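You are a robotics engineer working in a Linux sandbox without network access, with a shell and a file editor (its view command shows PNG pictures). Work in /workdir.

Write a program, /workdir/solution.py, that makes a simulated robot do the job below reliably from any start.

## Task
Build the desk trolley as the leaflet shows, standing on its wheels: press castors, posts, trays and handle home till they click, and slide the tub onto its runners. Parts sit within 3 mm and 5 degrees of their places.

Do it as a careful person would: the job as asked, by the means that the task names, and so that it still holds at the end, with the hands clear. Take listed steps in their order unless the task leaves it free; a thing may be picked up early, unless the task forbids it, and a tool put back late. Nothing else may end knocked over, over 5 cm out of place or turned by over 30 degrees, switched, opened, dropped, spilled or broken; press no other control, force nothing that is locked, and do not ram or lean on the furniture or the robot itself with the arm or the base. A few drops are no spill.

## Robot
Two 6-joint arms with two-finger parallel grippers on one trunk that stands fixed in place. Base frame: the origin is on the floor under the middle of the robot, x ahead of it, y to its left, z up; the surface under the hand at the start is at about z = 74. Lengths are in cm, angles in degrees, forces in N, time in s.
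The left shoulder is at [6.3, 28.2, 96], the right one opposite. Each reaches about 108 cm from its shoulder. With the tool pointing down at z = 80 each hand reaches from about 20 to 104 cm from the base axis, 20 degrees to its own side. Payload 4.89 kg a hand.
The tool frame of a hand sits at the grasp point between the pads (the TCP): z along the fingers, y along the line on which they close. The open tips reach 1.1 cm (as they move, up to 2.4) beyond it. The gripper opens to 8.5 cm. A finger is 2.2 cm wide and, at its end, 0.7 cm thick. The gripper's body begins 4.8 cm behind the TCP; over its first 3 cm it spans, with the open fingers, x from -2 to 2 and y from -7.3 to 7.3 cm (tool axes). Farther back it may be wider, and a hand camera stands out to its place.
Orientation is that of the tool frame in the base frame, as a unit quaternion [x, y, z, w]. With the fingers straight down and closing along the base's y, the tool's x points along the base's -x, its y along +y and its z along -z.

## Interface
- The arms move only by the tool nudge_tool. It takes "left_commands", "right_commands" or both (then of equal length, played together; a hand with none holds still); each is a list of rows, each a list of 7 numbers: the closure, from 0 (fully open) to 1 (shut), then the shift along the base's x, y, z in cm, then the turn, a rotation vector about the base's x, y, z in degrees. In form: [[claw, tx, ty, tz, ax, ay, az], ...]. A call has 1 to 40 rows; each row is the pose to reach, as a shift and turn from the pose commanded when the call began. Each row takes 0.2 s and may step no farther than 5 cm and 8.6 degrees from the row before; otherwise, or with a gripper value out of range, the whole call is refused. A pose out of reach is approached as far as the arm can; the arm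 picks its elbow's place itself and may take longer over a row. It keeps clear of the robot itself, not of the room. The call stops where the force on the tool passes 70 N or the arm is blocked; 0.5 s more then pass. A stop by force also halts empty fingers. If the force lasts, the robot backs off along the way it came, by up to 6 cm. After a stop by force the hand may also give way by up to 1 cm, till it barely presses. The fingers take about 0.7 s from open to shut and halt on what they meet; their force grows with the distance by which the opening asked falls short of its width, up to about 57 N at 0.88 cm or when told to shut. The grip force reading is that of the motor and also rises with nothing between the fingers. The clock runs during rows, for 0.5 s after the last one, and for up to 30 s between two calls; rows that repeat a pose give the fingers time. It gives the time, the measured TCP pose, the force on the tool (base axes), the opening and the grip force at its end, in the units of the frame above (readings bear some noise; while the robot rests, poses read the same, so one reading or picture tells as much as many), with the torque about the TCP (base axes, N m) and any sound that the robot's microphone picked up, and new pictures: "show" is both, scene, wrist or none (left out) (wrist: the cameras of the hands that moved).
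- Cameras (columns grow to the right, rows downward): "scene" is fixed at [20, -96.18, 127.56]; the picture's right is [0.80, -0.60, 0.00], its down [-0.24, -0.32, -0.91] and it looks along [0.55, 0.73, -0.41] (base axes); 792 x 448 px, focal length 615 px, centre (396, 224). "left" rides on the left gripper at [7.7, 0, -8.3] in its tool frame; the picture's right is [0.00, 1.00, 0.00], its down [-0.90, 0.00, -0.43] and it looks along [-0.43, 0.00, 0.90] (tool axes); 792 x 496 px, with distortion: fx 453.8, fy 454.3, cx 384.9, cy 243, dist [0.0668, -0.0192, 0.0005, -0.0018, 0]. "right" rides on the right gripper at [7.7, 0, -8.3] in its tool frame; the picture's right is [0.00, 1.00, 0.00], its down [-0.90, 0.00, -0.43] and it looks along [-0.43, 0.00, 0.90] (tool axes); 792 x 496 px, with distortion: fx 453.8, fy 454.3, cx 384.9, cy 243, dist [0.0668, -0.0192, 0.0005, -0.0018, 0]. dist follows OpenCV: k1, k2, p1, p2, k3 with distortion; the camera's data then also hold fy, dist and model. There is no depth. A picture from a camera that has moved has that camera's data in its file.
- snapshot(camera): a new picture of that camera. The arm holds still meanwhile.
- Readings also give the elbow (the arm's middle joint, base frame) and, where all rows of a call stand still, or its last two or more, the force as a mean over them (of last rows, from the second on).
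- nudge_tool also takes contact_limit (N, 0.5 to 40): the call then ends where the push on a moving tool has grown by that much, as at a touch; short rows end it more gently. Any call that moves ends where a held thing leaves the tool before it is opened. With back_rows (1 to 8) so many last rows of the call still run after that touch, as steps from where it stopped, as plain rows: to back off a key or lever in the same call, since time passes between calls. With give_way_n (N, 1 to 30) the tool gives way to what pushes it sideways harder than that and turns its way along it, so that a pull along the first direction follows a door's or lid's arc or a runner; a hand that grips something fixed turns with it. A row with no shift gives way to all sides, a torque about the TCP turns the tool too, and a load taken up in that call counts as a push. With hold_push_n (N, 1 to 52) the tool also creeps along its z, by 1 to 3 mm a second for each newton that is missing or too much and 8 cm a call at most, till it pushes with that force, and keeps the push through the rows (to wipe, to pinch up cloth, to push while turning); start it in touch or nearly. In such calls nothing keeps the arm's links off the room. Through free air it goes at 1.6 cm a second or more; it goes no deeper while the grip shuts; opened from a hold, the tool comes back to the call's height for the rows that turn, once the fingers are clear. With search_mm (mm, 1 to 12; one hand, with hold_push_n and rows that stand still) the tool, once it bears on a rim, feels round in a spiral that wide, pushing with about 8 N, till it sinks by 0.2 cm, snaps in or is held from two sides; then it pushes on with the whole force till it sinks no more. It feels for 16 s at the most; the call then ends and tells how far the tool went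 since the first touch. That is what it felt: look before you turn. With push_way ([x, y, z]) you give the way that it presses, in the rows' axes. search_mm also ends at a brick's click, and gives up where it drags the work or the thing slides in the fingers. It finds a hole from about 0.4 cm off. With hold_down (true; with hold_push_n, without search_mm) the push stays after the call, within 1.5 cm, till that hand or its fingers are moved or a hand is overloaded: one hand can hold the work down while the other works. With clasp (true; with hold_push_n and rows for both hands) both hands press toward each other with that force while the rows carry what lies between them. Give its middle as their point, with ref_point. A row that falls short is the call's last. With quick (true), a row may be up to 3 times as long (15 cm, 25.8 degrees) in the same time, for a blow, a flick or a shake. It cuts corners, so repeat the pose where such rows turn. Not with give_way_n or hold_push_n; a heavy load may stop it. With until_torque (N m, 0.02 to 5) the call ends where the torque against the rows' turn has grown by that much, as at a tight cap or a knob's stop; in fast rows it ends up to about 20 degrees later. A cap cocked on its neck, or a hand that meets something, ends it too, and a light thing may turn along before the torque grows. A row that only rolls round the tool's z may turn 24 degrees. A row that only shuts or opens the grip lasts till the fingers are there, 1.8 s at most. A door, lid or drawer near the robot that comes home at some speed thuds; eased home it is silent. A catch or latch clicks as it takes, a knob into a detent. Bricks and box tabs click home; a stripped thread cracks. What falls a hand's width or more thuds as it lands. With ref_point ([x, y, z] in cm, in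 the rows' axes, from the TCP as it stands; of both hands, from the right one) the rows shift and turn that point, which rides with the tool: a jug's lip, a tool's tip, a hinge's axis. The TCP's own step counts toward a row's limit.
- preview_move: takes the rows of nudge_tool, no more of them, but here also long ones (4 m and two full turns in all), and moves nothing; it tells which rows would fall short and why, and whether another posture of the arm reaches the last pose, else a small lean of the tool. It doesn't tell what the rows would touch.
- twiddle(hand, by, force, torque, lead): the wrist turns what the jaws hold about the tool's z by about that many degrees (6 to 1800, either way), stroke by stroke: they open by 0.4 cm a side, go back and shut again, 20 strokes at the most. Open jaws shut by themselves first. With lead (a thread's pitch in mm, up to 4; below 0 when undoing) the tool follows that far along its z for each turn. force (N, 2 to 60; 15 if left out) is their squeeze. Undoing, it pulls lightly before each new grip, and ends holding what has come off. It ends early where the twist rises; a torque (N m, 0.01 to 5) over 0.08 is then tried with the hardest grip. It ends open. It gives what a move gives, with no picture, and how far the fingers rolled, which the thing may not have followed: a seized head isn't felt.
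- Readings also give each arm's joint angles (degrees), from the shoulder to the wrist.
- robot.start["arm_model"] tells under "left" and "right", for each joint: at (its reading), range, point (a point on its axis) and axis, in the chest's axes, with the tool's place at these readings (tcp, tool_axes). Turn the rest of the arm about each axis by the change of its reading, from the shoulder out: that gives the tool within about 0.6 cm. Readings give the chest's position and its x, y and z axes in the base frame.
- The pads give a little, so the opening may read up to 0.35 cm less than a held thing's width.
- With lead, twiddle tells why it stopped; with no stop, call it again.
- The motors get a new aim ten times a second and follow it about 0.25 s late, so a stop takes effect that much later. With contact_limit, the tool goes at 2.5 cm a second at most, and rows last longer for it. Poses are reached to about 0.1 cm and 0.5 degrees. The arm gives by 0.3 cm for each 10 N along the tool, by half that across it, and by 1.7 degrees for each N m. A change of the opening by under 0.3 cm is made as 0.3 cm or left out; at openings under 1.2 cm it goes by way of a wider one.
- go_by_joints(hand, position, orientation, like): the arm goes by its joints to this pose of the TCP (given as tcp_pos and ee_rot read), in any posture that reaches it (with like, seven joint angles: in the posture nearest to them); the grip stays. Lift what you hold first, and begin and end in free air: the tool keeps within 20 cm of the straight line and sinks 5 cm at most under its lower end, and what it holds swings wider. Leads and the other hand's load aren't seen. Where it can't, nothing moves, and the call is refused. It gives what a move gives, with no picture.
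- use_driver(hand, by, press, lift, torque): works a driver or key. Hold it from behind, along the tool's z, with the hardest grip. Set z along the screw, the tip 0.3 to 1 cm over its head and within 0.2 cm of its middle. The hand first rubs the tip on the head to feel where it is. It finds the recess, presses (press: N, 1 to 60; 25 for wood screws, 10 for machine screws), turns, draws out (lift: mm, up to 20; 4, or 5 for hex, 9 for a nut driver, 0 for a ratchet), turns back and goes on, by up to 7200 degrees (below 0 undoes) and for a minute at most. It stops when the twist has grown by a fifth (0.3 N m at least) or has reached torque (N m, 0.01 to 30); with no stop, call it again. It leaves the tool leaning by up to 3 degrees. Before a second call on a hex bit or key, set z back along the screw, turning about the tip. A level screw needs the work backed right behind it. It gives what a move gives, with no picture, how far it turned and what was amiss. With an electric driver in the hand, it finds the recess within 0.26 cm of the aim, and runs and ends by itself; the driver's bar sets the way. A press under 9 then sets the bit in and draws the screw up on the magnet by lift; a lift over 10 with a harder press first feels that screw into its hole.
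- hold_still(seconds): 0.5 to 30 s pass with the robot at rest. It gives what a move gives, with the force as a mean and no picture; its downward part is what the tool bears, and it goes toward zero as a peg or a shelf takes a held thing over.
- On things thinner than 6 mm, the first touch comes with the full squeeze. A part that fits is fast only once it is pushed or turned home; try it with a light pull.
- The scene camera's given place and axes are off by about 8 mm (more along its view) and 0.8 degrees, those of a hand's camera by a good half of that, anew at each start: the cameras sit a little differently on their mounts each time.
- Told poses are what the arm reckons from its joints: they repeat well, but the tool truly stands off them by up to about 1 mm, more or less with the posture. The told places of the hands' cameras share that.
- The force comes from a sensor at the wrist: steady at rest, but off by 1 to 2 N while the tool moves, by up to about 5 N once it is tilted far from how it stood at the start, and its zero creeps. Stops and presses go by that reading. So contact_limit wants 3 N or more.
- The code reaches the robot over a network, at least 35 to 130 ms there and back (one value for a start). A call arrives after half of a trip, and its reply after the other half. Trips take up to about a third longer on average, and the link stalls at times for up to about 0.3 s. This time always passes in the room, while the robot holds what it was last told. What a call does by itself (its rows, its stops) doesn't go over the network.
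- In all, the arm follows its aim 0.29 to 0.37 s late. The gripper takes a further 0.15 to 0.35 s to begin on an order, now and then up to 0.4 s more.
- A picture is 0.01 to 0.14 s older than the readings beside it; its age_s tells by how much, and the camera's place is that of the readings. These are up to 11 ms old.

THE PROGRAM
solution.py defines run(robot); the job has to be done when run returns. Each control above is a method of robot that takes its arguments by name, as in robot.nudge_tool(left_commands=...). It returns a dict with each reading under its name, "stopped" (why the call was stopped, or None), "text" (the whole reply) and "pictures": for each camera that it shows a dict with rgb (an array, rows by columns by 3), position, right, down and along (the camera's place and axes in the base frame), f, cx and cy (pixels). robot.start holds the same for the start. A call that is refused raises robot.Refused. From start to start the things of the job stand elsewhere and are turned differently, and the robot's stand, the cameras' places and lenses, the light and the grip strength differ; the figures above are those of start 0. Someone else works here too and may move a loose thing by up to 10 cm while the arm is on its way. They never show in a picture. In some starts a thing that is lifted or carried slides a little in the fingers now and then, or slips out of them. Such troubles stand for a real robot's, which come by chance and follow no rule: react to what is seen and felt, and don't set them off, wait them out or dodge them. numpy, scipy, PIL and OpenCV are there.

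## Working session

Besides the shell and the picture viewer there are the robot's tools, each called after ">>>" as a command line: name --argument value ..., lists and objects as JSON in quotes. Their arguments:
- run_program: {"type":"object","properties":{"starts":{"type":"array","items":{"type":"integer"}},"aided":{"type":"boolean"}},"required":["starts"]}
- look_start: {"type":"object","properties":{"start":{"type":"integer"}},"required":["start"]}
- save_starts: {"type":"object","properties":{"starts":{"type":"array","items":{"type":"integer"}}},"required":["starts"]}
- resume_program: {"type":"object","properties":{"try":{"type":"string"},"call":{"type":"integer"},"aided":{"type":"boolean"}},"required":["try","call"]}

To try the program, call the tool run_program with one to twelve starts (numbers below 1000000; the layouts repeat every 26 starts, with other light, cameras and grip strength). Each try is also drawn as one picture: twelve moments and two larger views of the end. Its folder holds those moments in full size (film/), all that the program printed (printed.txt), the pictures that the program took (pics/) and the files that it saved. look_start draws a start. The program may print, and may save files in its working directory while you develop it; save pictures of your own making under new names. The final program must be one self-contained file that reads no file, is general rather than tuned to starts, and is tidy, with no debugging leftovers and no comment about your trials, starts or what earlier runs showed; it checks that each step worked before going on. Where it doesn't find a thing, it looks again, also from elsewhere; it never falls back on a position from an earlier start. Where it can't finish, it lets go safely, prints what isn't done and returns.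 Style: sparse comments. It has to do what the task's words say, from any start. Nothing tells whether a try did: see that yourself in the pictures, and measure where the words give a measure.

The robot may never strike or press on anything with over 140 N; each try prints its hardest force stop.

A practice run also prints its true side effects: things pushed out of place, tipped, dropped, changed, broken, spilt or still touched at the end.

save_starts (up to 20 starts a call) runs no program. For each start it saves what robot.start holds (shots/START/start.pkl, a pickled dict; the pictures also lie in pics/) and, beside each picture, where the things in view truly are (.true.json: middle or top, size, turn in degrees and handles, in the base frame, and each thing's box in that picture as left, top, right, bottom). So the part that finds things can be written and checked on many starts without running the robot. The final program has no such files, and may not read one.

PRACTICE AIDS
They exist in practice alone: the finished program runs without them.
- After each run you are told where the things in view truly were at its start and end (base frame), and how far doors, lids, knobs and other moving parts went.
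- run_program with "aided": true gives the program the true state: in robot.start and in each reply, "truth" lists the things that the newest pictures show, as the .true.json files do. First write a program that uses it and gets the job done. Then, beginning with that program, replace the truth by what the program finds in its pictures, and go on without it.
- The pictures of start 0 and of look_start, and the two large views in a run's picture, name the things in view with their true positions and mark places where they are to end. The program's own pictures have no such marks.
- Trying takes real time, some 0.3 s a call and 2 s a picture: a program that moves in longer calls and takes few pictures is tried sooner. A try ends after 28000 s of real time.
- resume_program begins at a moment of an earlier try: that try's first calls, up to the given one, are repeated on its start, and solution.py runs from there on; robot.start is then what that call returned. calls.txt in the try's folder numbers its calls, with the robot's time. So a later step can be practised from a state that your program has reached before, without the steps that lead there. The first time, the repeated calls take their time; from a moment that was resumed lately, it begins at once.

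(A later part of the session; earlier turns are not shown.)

```bash
cd /workdir; wc -l src/*; ls runs | tail -10; nproc
```

```text
   109 src/a_geom.py
   141 src/b_shape.py
    90 src/c_kin.py
   270 src/d_vision.py
   154 src/e_parts.py
   268 src/f_robot.py
   373 src/g_find.py
   228 src/h_look.py
   298 src/i_grasp.py
   483 src/j_job.py
  2414 total
045_start23
045_start24
045_start25
046_start4
047_start21
047_start25
047_start4
047_start5
047_start8
047_start9
2
```

```bash
cd /workdir; cat src/a_geom.py src/b_shape.py src/c_kin.py
```

```text
"""Builds the desk trolley: castors, posts, shelf, posts, top, handle, tub."""
import collections
import contextlib
import copy
import functools
import heapq
import itertools
import math

import cv2
import numpy as np
from scipy.ndimage import gaussian_filter
from scipy.spatial.transform import Rotation

HANDS = ("left", "right")
X, Y, Z = np.eye(3)
DOWN = np.diag([-1.0, 1.0, -1.0])
MIRROR = np.diag([1.0, -1.0, 1.0])
TABLE = 74.0


class Trouble(Exception):
    """A step could not be done."""


# ---------------------------------------------------------------- geometry

def unit(v):
    v = np.asarray(v, float)
    return v / np.maximum(np.linalg.norm(v, axis=-1, keepdims=True), 1e-12)


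def turn(axis, degrees):
    return cv2.Rodrigues(unit(axis) * np.radians(degrees))[0]


def turn_vector(R):
    return np.degrees(Rotation.from_matrix(R).as_rotvec())


def angle(a, b):
    return np.degrees(np.arccos(np.clip(unit(a) @ unit(b), -1, 1)))


def heading(v):
    return np.degrees(np.arctan2(v[1], v[0]))


def wrap(degrees, period=360):
    return (degrees + period / 2) % period - period / 2


def pose(R=None, p=(0, 0, 0)):
    T = np.eye(4)
    T[:3, 3] = p
    if R is not None:
        T[:3, :3] = R
    return T


def flat(x, y, z, yaw):
    return pose(turn(Z, yaw), (x, y, z))


def inv(T):
    return pose(T[:3, :3].T, -T[:3, :3].T @ T[:3, 3])


def apply(T, P):
    return np.asarray(P, float) @ T[:3, :3].T + T[:3, 3]


def shifted(T, d):
    return pose(T[:3, :3], T[:3, 3] + d)


def swung(T, R, about):
    return pose(R @ T[:3, :3], R @ (T[:3, 3] - about) + about)


def frame(z, y):
    """Axes with the given z, and y as near as can be to the given one."""
    z = unit(z)
    x = unit(np.cross(y, z))
    return np.column_stack([x, np.cross(z, x), z])


def across(axis):
    return frame(axis, X if abs(unit(axis)[0]) < 0.8 else Y)


def align(a, b):
    """The least turn that takes direction a to b."""
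    axis = np.cross(unit(a), unit(b))
    return turn(axis if np.linalg.norm(axis) > 1e-9 else across(a)[:, 0], angle(a, b))


def apart(A, B):
    cos = (np.trace(A[:3, :3].T @ B[:3, :3]) - 1) / 2
    return np.linalg.norm(A[:3, 3] - B[:3, 3]), np.degrees(np.arccos(np.clip(cos, -1, 1)))



def straight(A, B, step):
    """Poses from after A up to B."""
    far, bent = apart(A, B)
    swing = np.radians(turn_vector(B[:3, :3] @ A[:3, :3].T))
    n = int(max(1, np.ceil(far / step), np.ceil(bent / 3)))
    return [pose(cv2.Rodrigues(t * swing)[0] @ A[:3, :3], A[:3, 3] + t * (B[:3, 3] - A[:3, 3])) for t in np.arange(1, n + 1) / n]

# ---------------------------------------------------------------- shapes

def portions(counts):
    """For items cut into so many pieces: each piece's item, and its middle from 0 to 1."""
    counts = counts.astype(int)
    k = np.repeat(np.arange(len(counts)), counts)
    return k, ((np.arange(len(k)) - (np.cumsum(counts) - counts)[k] + 0.5) / counts[k])[:, None]


class Shape:
    """A union of boxes and rods, with the edges that a camera sees of it."""

    def __init__(self):
        self.boxes, self.rods, self.lines, self.rings, self.tubes = [], [], [], [], []

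    def box(self, lo, hi, edges=1.0):
        lo, hi = np.minimum(lo, hi).astype(float), np.maximum(lo, hi).astype(float)
        self.boxes.append(((lo + hi) / 2, (hi - lo) / 2))
        corners = np.array(list(itertools.product(*zip(lo, hi))))
        if edges:
            for i, j in itertools.combinations(range(8), 2):
                if i ^ j in (1, 2, 4):
                    self.line(corners[i], corners[j], edges)
        return self

    def rod(self, a, b, r, edges=1.0, caps=(1.0, 1.0), r_end=None):
        a, b = np.array(a, float), np.array(b, float)
        r_end = r if r_end is None else r_end
        self.rods.append((a, b, min(r, r_end)))
        if edges:
            self.tubes.append((a, b, r, r_end, edges))
        for centre, radius, weight in ((a, r, caps[0]), (b, r_end, caps[1])):
            if weight:
                self.ring(centre, b - a, radius, weight)
        return self

    def rounded(self, a, b, inward, r, weight=0.2):
        """An edge from a to b that is rounded off; inward is the sum of its faces' inward normals."""
        self.tubes.append((a + r * inward, b + r * inward, r, r, 1.0))
        return self.line(a + 0.3 * r * inward, b + 0.3 * r * inward, weight)

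    def line(self, a, b, weight=1.0):
        self.lines.append((np.array(a, float), np.array(b, float), weight))
        return self

    def ring(self, centre, axis, r, weight=1.0):
        self.rings.append((np.array(centre, float), across(axis), r, weight))
        return self

    def add(self, other, by):
        self.boxes += [(centre + by, half) for centre, half in other.boxes]
        self.rings += [(centre + by, *rest) for centre, *rest in other.rings]
        for kind in ("rods", "lines", "tubes"):
            getattr(self, kind).extend((a + by, b + by, *rest) for a, b, *rest in getattr(other, kind))
        return self

    def bounds(self, R=np.eye(3)):
        ends = [R @ centre + k * np.abs(R) @ half for centre, half in self.boxes for k in (-1, 1)]
        for a, b, r in self.rods:
            ends += [R @ p + k * r * np.sqrt(1.0001 - (R @ unit(b - a)) ** 2) for p in (a, b) for k in (-1, 1)]
        return np.min(ends, 0), np.max(ends, 0)

    def balls(self, least=0.3):
        """Rows of x, y, z, radius that together fill the shape."""
        found = []
        for centre, half in self.boxes:
            r = max(half.min(), least)
            inner = np.maximum(half - r, 0)
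            grid = [np.linspace(-h, h, 1 + int(np.ceil(1.3 * h / r))) for h in inner]
            found += [(*(centre + p), r) for p in itertools.product(*grid)]
        for a, b, r in self.rods:
            length = np.linalg.norm(b - a)
            inner = max(length / 2 - 0.7 * r, 0)
            found += [(*((a + b) / 2 + t * unit(b - a)), r) for t in np.linspace(-inner, inner, 1 + int(np.ceil(2 * inner / r)))]
        return np.array(found)

    def edges(self, eye, step):
        """Points, tangents and weights of the edges that are in sight from eye."""
        found = []
        lines = [np.array(k) for k in zip(*self.lines)] or [np.zeros((0, 3)), np.zeros((0, 3)), np.zeros(0)]
        if self.tubes:
            a, b, ra, rb, weight = (np.array(k) for k in zip(*self.tubes))
            axis = unit(b - a)
            up = ((eye - a) * axis).sum(1)
            off = eye - a - axis * up[:, None]
            cos = ((ra + (rb - ra) * up / np.linalg.norm(b - a, axis=1)) / (np.linalg.norm(off, axis=1) + 1e-9))[:, None]
            for side in (-1, 1):
                n = unit(off) * cos + side * np.cross(axis, unit(off)) * np.sqrt(np.maximum(1 - cos * cos, 0))
                new = a + ra[:, None] * n, b + rb[:, None] * n, weight
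                lines = [np.concatenate([old, k[np.abs(cos[:, 0]) < 0.95]]) for old, k in zip(lines, new)]
        a, b, weight = lines
        k, t = portions(np.maximum(1, np.linalg.norm(b - a, axis=1) / step))
        found.append((a[k] + (b - a)[k] * t, unit(b - a)[k], weight[k]))
        if self.rings:
            centre, R, r, weight = (np.array(k) for k in zip(*self.rings))
            k, t = portions(np.maximum(14, 2 * np.pi * r / step))
            cos, sin = np.cos(2 * np.pi * t), np.sin(2 * np.pi * t)
            found.append((centre[k] + r[k, None] * (cos * R[k, :, 0] + sin * R[k, :, 1]),
                          cos * R[k, :, 1] - sin * R[k, :, 0], weight[k]))
        P, along, weight = (np.concatenate(k) for k in zip(*found))
        seen = ~self.hides(eye, P + 0.04 * unit(eye - P), -0.02)
        return P[seen], along[seen], weight[seen]

    def hides(self, eye, P, grow=0.0):
        """Whether the shape lies between eye and each point."""
        D = np.ascontiguousarray((P - eye).T) + 1e-9
        hit = np.zeros(len(P), bool)
        for centre, half in self.boxes:
            t0, t1 = (centre - half - grow - eye)[:, None] / D, (centre + half + grow - eye)[:, None] / D
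            enter, leave = np.minimum(t0, t1).max(0), np.maximum(t0, t1).min(0)
            hit |= (enter < leave) & (enter < 1) & (leave > 0)
        squares = (D * D).sum(0)
        for a, b, r in self.rods:
            length, o = math.dist(a, b), eye - a
            axis = (b - a) / length
            da, oa = axis @ D + 1e-12, o @ axis
            A, B = squares - da * da + 1e-9, o @ D - oa * da
            disc = B * B - A * (o @ o - oa * oa - (r + grow) ** 2)
            near = np.nonzero(disc > 0)[0]
            if len(near):
                A, B, da, root = A[near], B[near], da[near], np.sqrt(disc[near])
                t0, t1 = (-grow - oa) / da, (length + grow - oa) / da
                enter = np.maximum((-B - root) / A, np.minimum(t0, t1))
                leave = np.minimum((-B + root) / A, np.maximum(t0, t1))
                hit[near] |= (enter < leave) & (enter < 1) & (leave > 0)
        return hit

    def distance(self, P):
        """Signed distance of each point from the shape."""
        best = np.full(len(P), np.inf)
        parts = [np.abs(P - centre) - half for centre, half in self.boxes]
        for a, b, r in self.rods:
            length, axis = np.linalg.norm(b - a), unit(b - a)
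            h = (P - a) @ axis
            radial = np.linalg.norm(P - a - h[:, None] * axis, axis=1)
            parts.append(np.column_stack([radial - r, np.abs(h - length / 2) - length / 2]))
        for q in parts:
            best = np.minimum(best, np.linalg.norm(np.maximum(q, 0), axis=1) + np.minimum(q.max(1), 0))
        return best

# ---------------------------------------------------------------- the arms' joints

SHOULDER = np.array([6.0, -42.0, 96.0])
UPPER_ARM, FOREARM, WRIST_SIDE, WRIST_LINK, TOOL_LENGTH = 42.5, 39.2, 13.4, 10.0, 24.2
JOINT_LOW = np.array([-165, -90, 14, -61, 12, -171.0])
JOINT_HIGH = np.array([165, 107, 159, 269, 165, 171.0])
LENS = pose(turn(Y, -25.4) @ turn(Z, 90), (7.68, 0, -8.29))


def mirrored(side, T):
    """The left arm is the right one's mirror image."""
    M = pose(MIRROR)
    return M @ T @ M if side > 0 else np.asarray(T)


def turns(k, degrees):
    c, s = np.cos(np.radians(degrees)), np.sin(np.radians(degrees))
    R = np.tile(np.eye(3), (len(c), 1, 1))
    i, j = (k + 1) % 3, (k + 2) % 3
    R[:, i, i], R[:, i, j], R[:, j, i], R[:, j, j] = c, -s, s, c
    return R


def joints(side, poses):
    """Joint angles for tool poses; a pose out of reach gives the stretched arm."""
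    T = mirrored(side, np.asarray(poses))
    w = T[:, :3, 3] - TOOL_LENGTH * T[:, :3, 2] - SHOULDER
    rho = np.maximum(np.hypot(w[:, 0], w[:, 1]), WRIST_SIDE + 0.1)
    pan = np.degrees(np.arctan2(w[:, 1], w[:, 0]) - np.arcsin(WRIST_SIDE / rho))
    M = turns(2, -pan) @ T[:, :3, :3] @ DOWN
    pitch = np.arctan2(M[:, 0, 2], M[:, 2, 2])
    r = np.sqrt(rho ** 2 - WRIST_SIDE ** 2) - WRIST_LINK * np.cos(pitch)
    z = w[:, 2] + WRIST_LINK * np.sin(pitch)
    elbow = np.arccos(np.clip((r * r + z * z - UPPER_ARM ** 2 - FOREARM ** 2) / (2 * UPPER_ARM * FOREARM), -1, 1))
    lift = np.arctan2(r, z) - np.arctan2(FOREARM * np.sin(elbow), UPPER_ARM + FOREARM * np.cos(elbow))
    rest = [lift, elbow, lift + elbow - pitch, np.arccos(np.clip(-M[:, 1, 2], -1, 1)),
            -np.arctan2(M[:, 1, 0], M[:, 1, 1])]
    return np.column_stack([pan, np.degrees(rest).T])


def leeway(q):
    """Degrees to the nearest joint limit; below 0 where the pose can't be had."""
    return np.minimum(q - JOINT_LOW, JOINT_HIGH - q).min(-1)


def skeleton(side, q):
    """Tool poses, and the corners of the arm from the shoulder to the wrist, for joint angles."""
    a, b = np.radians(q[:, 1]), np.radians(q[:, 1] + q[:, 2])
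    pan, pitch = turns(2, q[:, 0]), turns(1, q[:, 1] + q[:, 2] - q[:, 3])
    elbow = UPPER_ARM * np.column_stack([np.sin(a), 0 * a, np.cos(a)])
    end = elbow + FOREARM * np.column_stack([np.sin(b), 0 * b, np.cos(b)])
    side_step = WRIST_SIDE * Y
    points = np.stack([0 * elbow + side_step, elbow + side_step, elbow, end, end + side_step,
                       end + side_step + WRIST_LINK * pitch[:, :, 0]], 1)
    points = points @ pan.transpose(0, 2, 1) + SHOULDER
    T = np.tile(np.eye(4), (len(q), 1, 1))
    T[:, :3, :3] = pan @ pitch @ turns(0, 90 - q[:, 4]) @ DOWN @ turns(2, q[:, 5])
    T[:, :3, 3] = points[:, -1] + TOOL_LENGTH * T[:, :3, 2]
    return mirrored(side, T), points * (1, -side, 1)


def course(side, A, B, step):
    """Poses on a straight line from A to B, turning the way that the joints allow."""
    qa, qb = joints(side, [A, B])
    far, bent = apart(A, B)
    plain = bent < 25 and abs(qb[5] - qa[5]) < 120
    n = int(max(1, np.ceil(far / step), np.ceil(bent / 6.5)))
    while True:
        t = np.linspace(0, 1, n + 1)[:, None]
        T = skeleton(side, qa + (qb - qa) * t)[0]
        if plain:
            T[:, :3, :3] = Rotation.from_rotvec(t * np.radians(turn_vector(B[:3, :3] @ A[:3, :3].T))).as_matrix() @ A[:3, :3]
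        T[:, :3, 3] = A[:3, 3] + (B[:3, 3] - A[:3, 3]) * t
        T[0], T[-1] = A, B
        worst = max(apart(*pair)[1] for pair in zip(T, T[1:]))
        if worst < 7:
            return T[1:]
        n = int(np.ceil(n * worst / 6.5))


def leaning(yaw, lean=0.0):
    """Tool axes with the fingers down, then leant toward yaw; the camera is on the other side."""
    return turn(Z, yaw) @ turn(Y, -lean) @ DOWN


def sighting(point, distance, yaw, pitch, roll=0.0):
    """The tool pose whose camera has the point in view, clear of the fingers."""
    axes = turn(Z, yaw) @ turn(Y, -pitch) @ turn(Z, roll)
    R = axes @ turn(Y, 25.4 - 5) @ DOWN
    return pose(R, point + axes[:, 2] * distance - R @ LENS[:3, 3])
```

```bash
cd /workdir; cat src/f_robot.py
```

```text
# ---------------------------------------------------------------- moving

OPEN = 8.5
TRUNK, FOREARM_END = (22.8, 30), 7.0
LINK_RADII = np.array([8.9, 5.7, 6.7, 5.7, 5.4])
LINK, ALONG = portions(np.array([5, 1, 7, 3, 3]))
ALONG = ALONG + 0.5 / np.bincount(LINK)[LINK, None]
LINK_BALLS = np.eye(6)[LINK] * (1 - ALONG) + np.eye(6)[LINK + 1] * ALONG


def backed(T, by):
    return shifted(T, -by * T[:3, 2])


def nearest(P, r, things, care):
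    """For each set of balls, its least distance from the things, up to care."""
    lo, hi = (P - r[:, None]).min(1), (P + r[:, None]).max(1)
    least = np.full(len(P), float(care))
    for thing in things:
        corners = thing.corners()
        near = ((lo < corners.max(0) + care) & (hi > corners.min(0) - care)).all(1)
        if near.any():
            least[near] = np.minimum(least[near], (thing.distance(P[near], r + care) - r).min(1))
    return least


def room_for(thing, poses, things, care=3.0):
    poses = np.asarray(poses)
    P = thing.balls[:, :3] @ poses[:, :3, :3].transpose(0, 2, 1) + poses[:, None, :3, 3]
    return nearest(P, thing.balls[:, 3], [other for other in things if other is not thing], care)


class Arm:
    def __init__(self, name):
        self.name, self.side = name, 1 if name == "left" else -1
        self.camera = Camera()
        self.claw, self.aim, self.short = 0.0, None, False
        self.grasp = self.load = self.hold = self.lay = None
        self.held_width = self.swing = 0.0

    def read(self, reply):
        get = lambda key: reply[self.name + "_" + key]
        self.T = pose(Rotation.from_quat(get("ee_rot")).as_matrix(), get("tcp_pos"))
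        self.force, self.width = np.array(get("ft_force")), float(get("grip_width"))
        if self.load:
            self.load.T = self.T @ self.hold

    @property
    def gap(self):
        return round(max(self.width, 0.0), 1)

    @property
    def shoulder(self):
        return SHOULDER * (1, -self.side, 1)

    @property
    def rest(self):
        return pose(leaning(-10 * self.side, 10), (46, 46 * self.side, 104))

    def bearing(self, point):
        return heading(point - self.shoulder)

    def reaches(self, poses):
        return leeway(joints(self.side, poses)) >= 0

    def strain(self, poses):
        """A cost that grows toward the joint limits, and is infinite at them."""
        spare = leeway(joints(self.side, poses))
        return np.where(spare > 2, np.maximum(1 - spare / 15, 0) ** 2, np.inf)

    def things(self, T=None, width=None):
        """The hand and the links as things in the other arm's way."""
        T = self.T if T is None else T
        points = skeleton(self.side, joints(self.side, [T]))[1][0]
        links = Shape()
        for a, b, r in zip(points, points[1:], LINK_RADII):
            links.rod(a - 0.85 * r * unit(b - a), b + 0.85 * r * unit(b - a), r)
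        return [Thing("hand", hand_shape(self.gap if width is None else width), T), Thing("links", links, np.eye(4))]


class Mover:
    """The two arms among the things on the table."""

    def __init__(self, robot):
        self.robot = robot
        self.left, self.right = self.arms = [Arm(name) for name in HANDS]
        self.things = []
        self.snapped = False
        self.random = np.random.default_rng(1)
        self.read(robot.start)
        for arm in self.arms:
            arm.aim = arm.T

    def other(self, arm):
        return self.right if arm is self.left else self.left

    def read(self, reply):
        for arm in self.arms:
            arm.read(reply)
        self.snapped |= any(line.startswith("heard") and ("snap" in line or "click" in line)
                            for line in reply["text"].split("\n"))
        for arm in self.arms:
            if arm.load and arm.width < 0.6 * arm.held_width:
                name, arm.load = arm.load.name, None
                raise Trouble(f"the {name} slipped out of the fingers")

    def pause(self):
        self.read(self.robot.hold_still(seconds=0.5))

    def look(self, arm):
        picture = self.robot.snapshot(camera=arm.name)["pictures"][arm.name]
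        screens = [(hand_shape(arm.gap, False), arm.T)] + [thing.body for thing in self.other(arm).things()]
        return View(picture, arm.camera, screens)

    def follow(self, arm, poses, **options):
        """Runs through the poses; gives the reason if it was stopped."""
        poses = list(poses)
        while poses:
            rows = []
            for T in poses[:40]:
                row = np.concatenate([[arm.claw], T[:3, 3] - arm.aim[:3, 3], turn_vector(T[:3, :3] @ arm.aim[:3, :3].T)])
                if rows and (np.linalg.norm(row[4:] - rows[-1][4:]) > 8.4 or np.linalg.norm(row[4:]) > 150):
                    break
                rows.append(row)
            try:
                reply = self.robot.nudge_tool(**{arm.name + "_commands": np.array(rows).tolist()}, **options)
            except self.robot.Refused as refusal:
                raise Trouble(f"a move was refused: {refusal}")
            aim, poses = poses[len(rows) - 1], poses[len(rows):]
            arm.read(reply)
            arm.short = "out of reach" in reply["text"] and max(apart(arm.T, aim)) > 0.8
            stopped = reply["stopped"] or arm.short and "out of reach"
            arm.aim = arm.T if stopped else aim
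            self.read(reply)
            if stopped:
                return stopped

    def slide(self, arm, T, step=3.0, touch=None):
        """Straight to T. With touch, only till the push has grown by so much; tells whether it got there."""
        options = {"contact_limit": touch} if touch else {}
        for _ in range(3):
            stopped = self.follow(arm, [*course(arm.side, arm.aim, T, step), T], **options)
            if not stopped or "left the tool" not in stopped:
                break
        return not stopped

    def shift(self, arm, by, step=3.0, touch=None):
        return self.slide(arm, shifted(arm.aim, by), step, touch)

    def settle(self, arm, goal, touch=None):
        """In free air: to goal as the joints read it. Tells whether the hand is there."""
        for _ in range(3):
            far, bent = apart(arm.T, goal)
            arm.aim = arm.T
            if far < 0.04 and bent < 0.2:
                return True
            if not self.slide(arm, goal, 1.5, touch if far > 0.3 else None):
                return False
        far, bent = apart(arm.T, goal)
        return far < 0.2 and bent < 1.0

    def relax(self, arm):
        """Takes the push off without moving."""
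        self.slide(arm, arm.T)

    def spread(self, arm, width):
        claw = float(np.clip(1 - width / OPEN, 0, 1))
        if claw != arm.claw:
            arm.claw = claw
            for _ in range(4):
                before = arm.width
                self.follow(arm, [arm.aim] * 3)
                if abs(arm.width - before) < 0.05 or abs(arm.width - width) < 0.15:
                    break

    def around(self, arm, skip=()):
        """The things in an arm's way; skip may name the other arm too."""
        other = self.other(arm)
        return [thing for thing in self.things if thing not in skip] + ([] if other in skip else other.things())

    def clearance(self, arm, poses, things=None, width=None, care=3.0):
        """How near the arm comes to the things, for each pose; -99 where it can't be had. With no width: as it is now."""
        poses, things = np.asarray(poses), self.around(arm) if things is None else things
        q = joints(arm.side, poses)
        corners = skeleton(arm.side, q)[1]
        good = (leeway(q) >= 0) & ((corners[:, -1, 0] > TRUNK[0]) | (np.abs(corners[:, -1, 1]) > TRUNK[1]))
        result = np.full(len(poses), -99.0)
        balls = filling(hand_shape(arm.gap if width is None else width), 0.3)
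        if arm.load and width is None:
            balls = np.vstack([balls, np.column_stack([apply(arm.hold, arm.load.balls[:, :3]), arm.load.balls[:, 3]])])
        if good.any():
            P = balls[:, :3] @ poses[good, :3, :3].transpose(0, 2, 1) + poses[good, None, :3, 3]
            folded = (np.linalg.norm(P - corners[good, None, 3], axis=2) - balls[:, 3]).min(1) < FOREARM_END
            P = np.concatenate([P, LINK_BALLS @ corners[good]], 1)
            r = np.concatenate([balls[:, 3], LINK_RADII[LINK]])
            result[good] = np.where(folded, -99, nearest(P, r, [thing for thing in things if thing is not arm.load], care))
        return result

    def drawn_in(self, arm, T):
        """The pose moved toward the shoulder till it is in reach."""
        toward = unit((arm.shoulder - T[:3, 3]) * (1, 1, 0))
        poses = [shifted(T, toward * d) for d in range(0, 40, 2)]
        return poses[int(np.argmax(arm.reaches(poses)))]

    def routes(self, arm, A, B):
        yield [B]
        high = max(A[2, 3], B[2, 3])
        for rise in (0, 4, 8, 13, 19, 26, 34):
            up, over = (self.drawn_in(arm, shifted(T, (high + rise - T[2, 3]) * Z)) for T in (A, B))
            yield [up, over, B]
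        middle = course(arm.side, A, B, 4.0)
        back = [shifted(backed(T, 5), 5 * Z) for T in (A, B)]
        aside = lambda T, far: shifted(T, far * self.random.uniform((-1, -0.4, -0.2), (0.4, 1, 1)) * (1, arm.side, 1))
        for k in range(60):
            via = aside(middle[self.random.integers(len(middle))], 28)
            yield [back[0], via, back[1], B] if k % 2 else [via, B]
        for k in range(120):
            yield [aside(A, 25), *[aside(arm.rest, 12)] * (k % 2), aside(B, 20), B]

    def route(self, arm, goal, things):
        """Stops on a way to goal that keeps well off the things, and the poses along it."""
        start = arm.aim
        ends = self.clearance(arm, [start, goal], things)
        best = -np.inf, None, None
        for stops in self.routes(arm, start, goal) if ends[1] >= 0 else ():
            stops = [b for a, b in zip([start] + stops, stops) if max(apart(a, b)) > 0.01 or b is goal]
            path = np.concatenate([course(arm.side, a, b, 2.0) for a, b in zip([start] + stops, stops)])
            q = joints(arm.side, [start, *path])
            if np.abs(np.diff(q, axis=0)).max() > 25 or leeway(q).min() < min(leeway(q)[0], 0) - 0.5:
                continue
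            if arm.load and path[:, 0, 3].min() < min(start[0, 3], goal[0, 3], self.table.edge + 8) - 1:
                continue
            near = [np.linalg.norm(path[:, :3, 3] - T[:3, 3], axis=1) for T in (start, goal)]
            wanted = np.minimum(2.0, np.minimum(*(np.clip(c, -1, 2) - 0.25 + 0.12 * d for c, d in zip(ends, near))))
            room = self.clearance(arm, path, things)
            room[np.cumprod(room < -90) * (ends[0] < -90) > 0] = 2.0
            if (room - wanted).min() > best[0] and room.min() > np.clip(ends[0] - 0.1, -3, 0.3):
                best = (room - wanted).min(), stops, path
            if best[0] >= 0:
                break
        return best[1:]

    def travel(self, arm, goal, make_way=True):
        """To goal through free air; an idle other arm goes out of the way first."""
        other = self.other(arm)
        if make_way and not other.grasp:
            path = self.route(arm, goal, self.around(arm, [other]))[1]
            if path is not None and np.abs(self.clearance(arm, path, other.things(), care=4)).min() < 3:
                self.park(other)
        for _ in range(4):
            stops = self.route(arm, goal, self.around(arm))[0]
            if stops and all(self.slide(arm, T, 3.0 if arm.load else 4.5) for T in stops):
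                break
            if stops and not arm.short:
                raise Trouble("the arm met something on its way")
            if make_way and not other.grasp:
                self.park(other)
        else:
            raise Trouble("there is no free way for the arm")
        if apart(arm.T, goal)[0] > 0.2 or apart(arm.T, goal)[1] > 0.7:
            self.pause()
        arm.aim = arm.T

    def park(self, arm):
        for up in (0, 8, 16):
            T = shifted(arm.rest, up * Z)
            if self.clearance(arm, [T])[0] > 2:
                return self.travel(arm, T, False) if apart(arm.T, T)[0] > 1 else None
```

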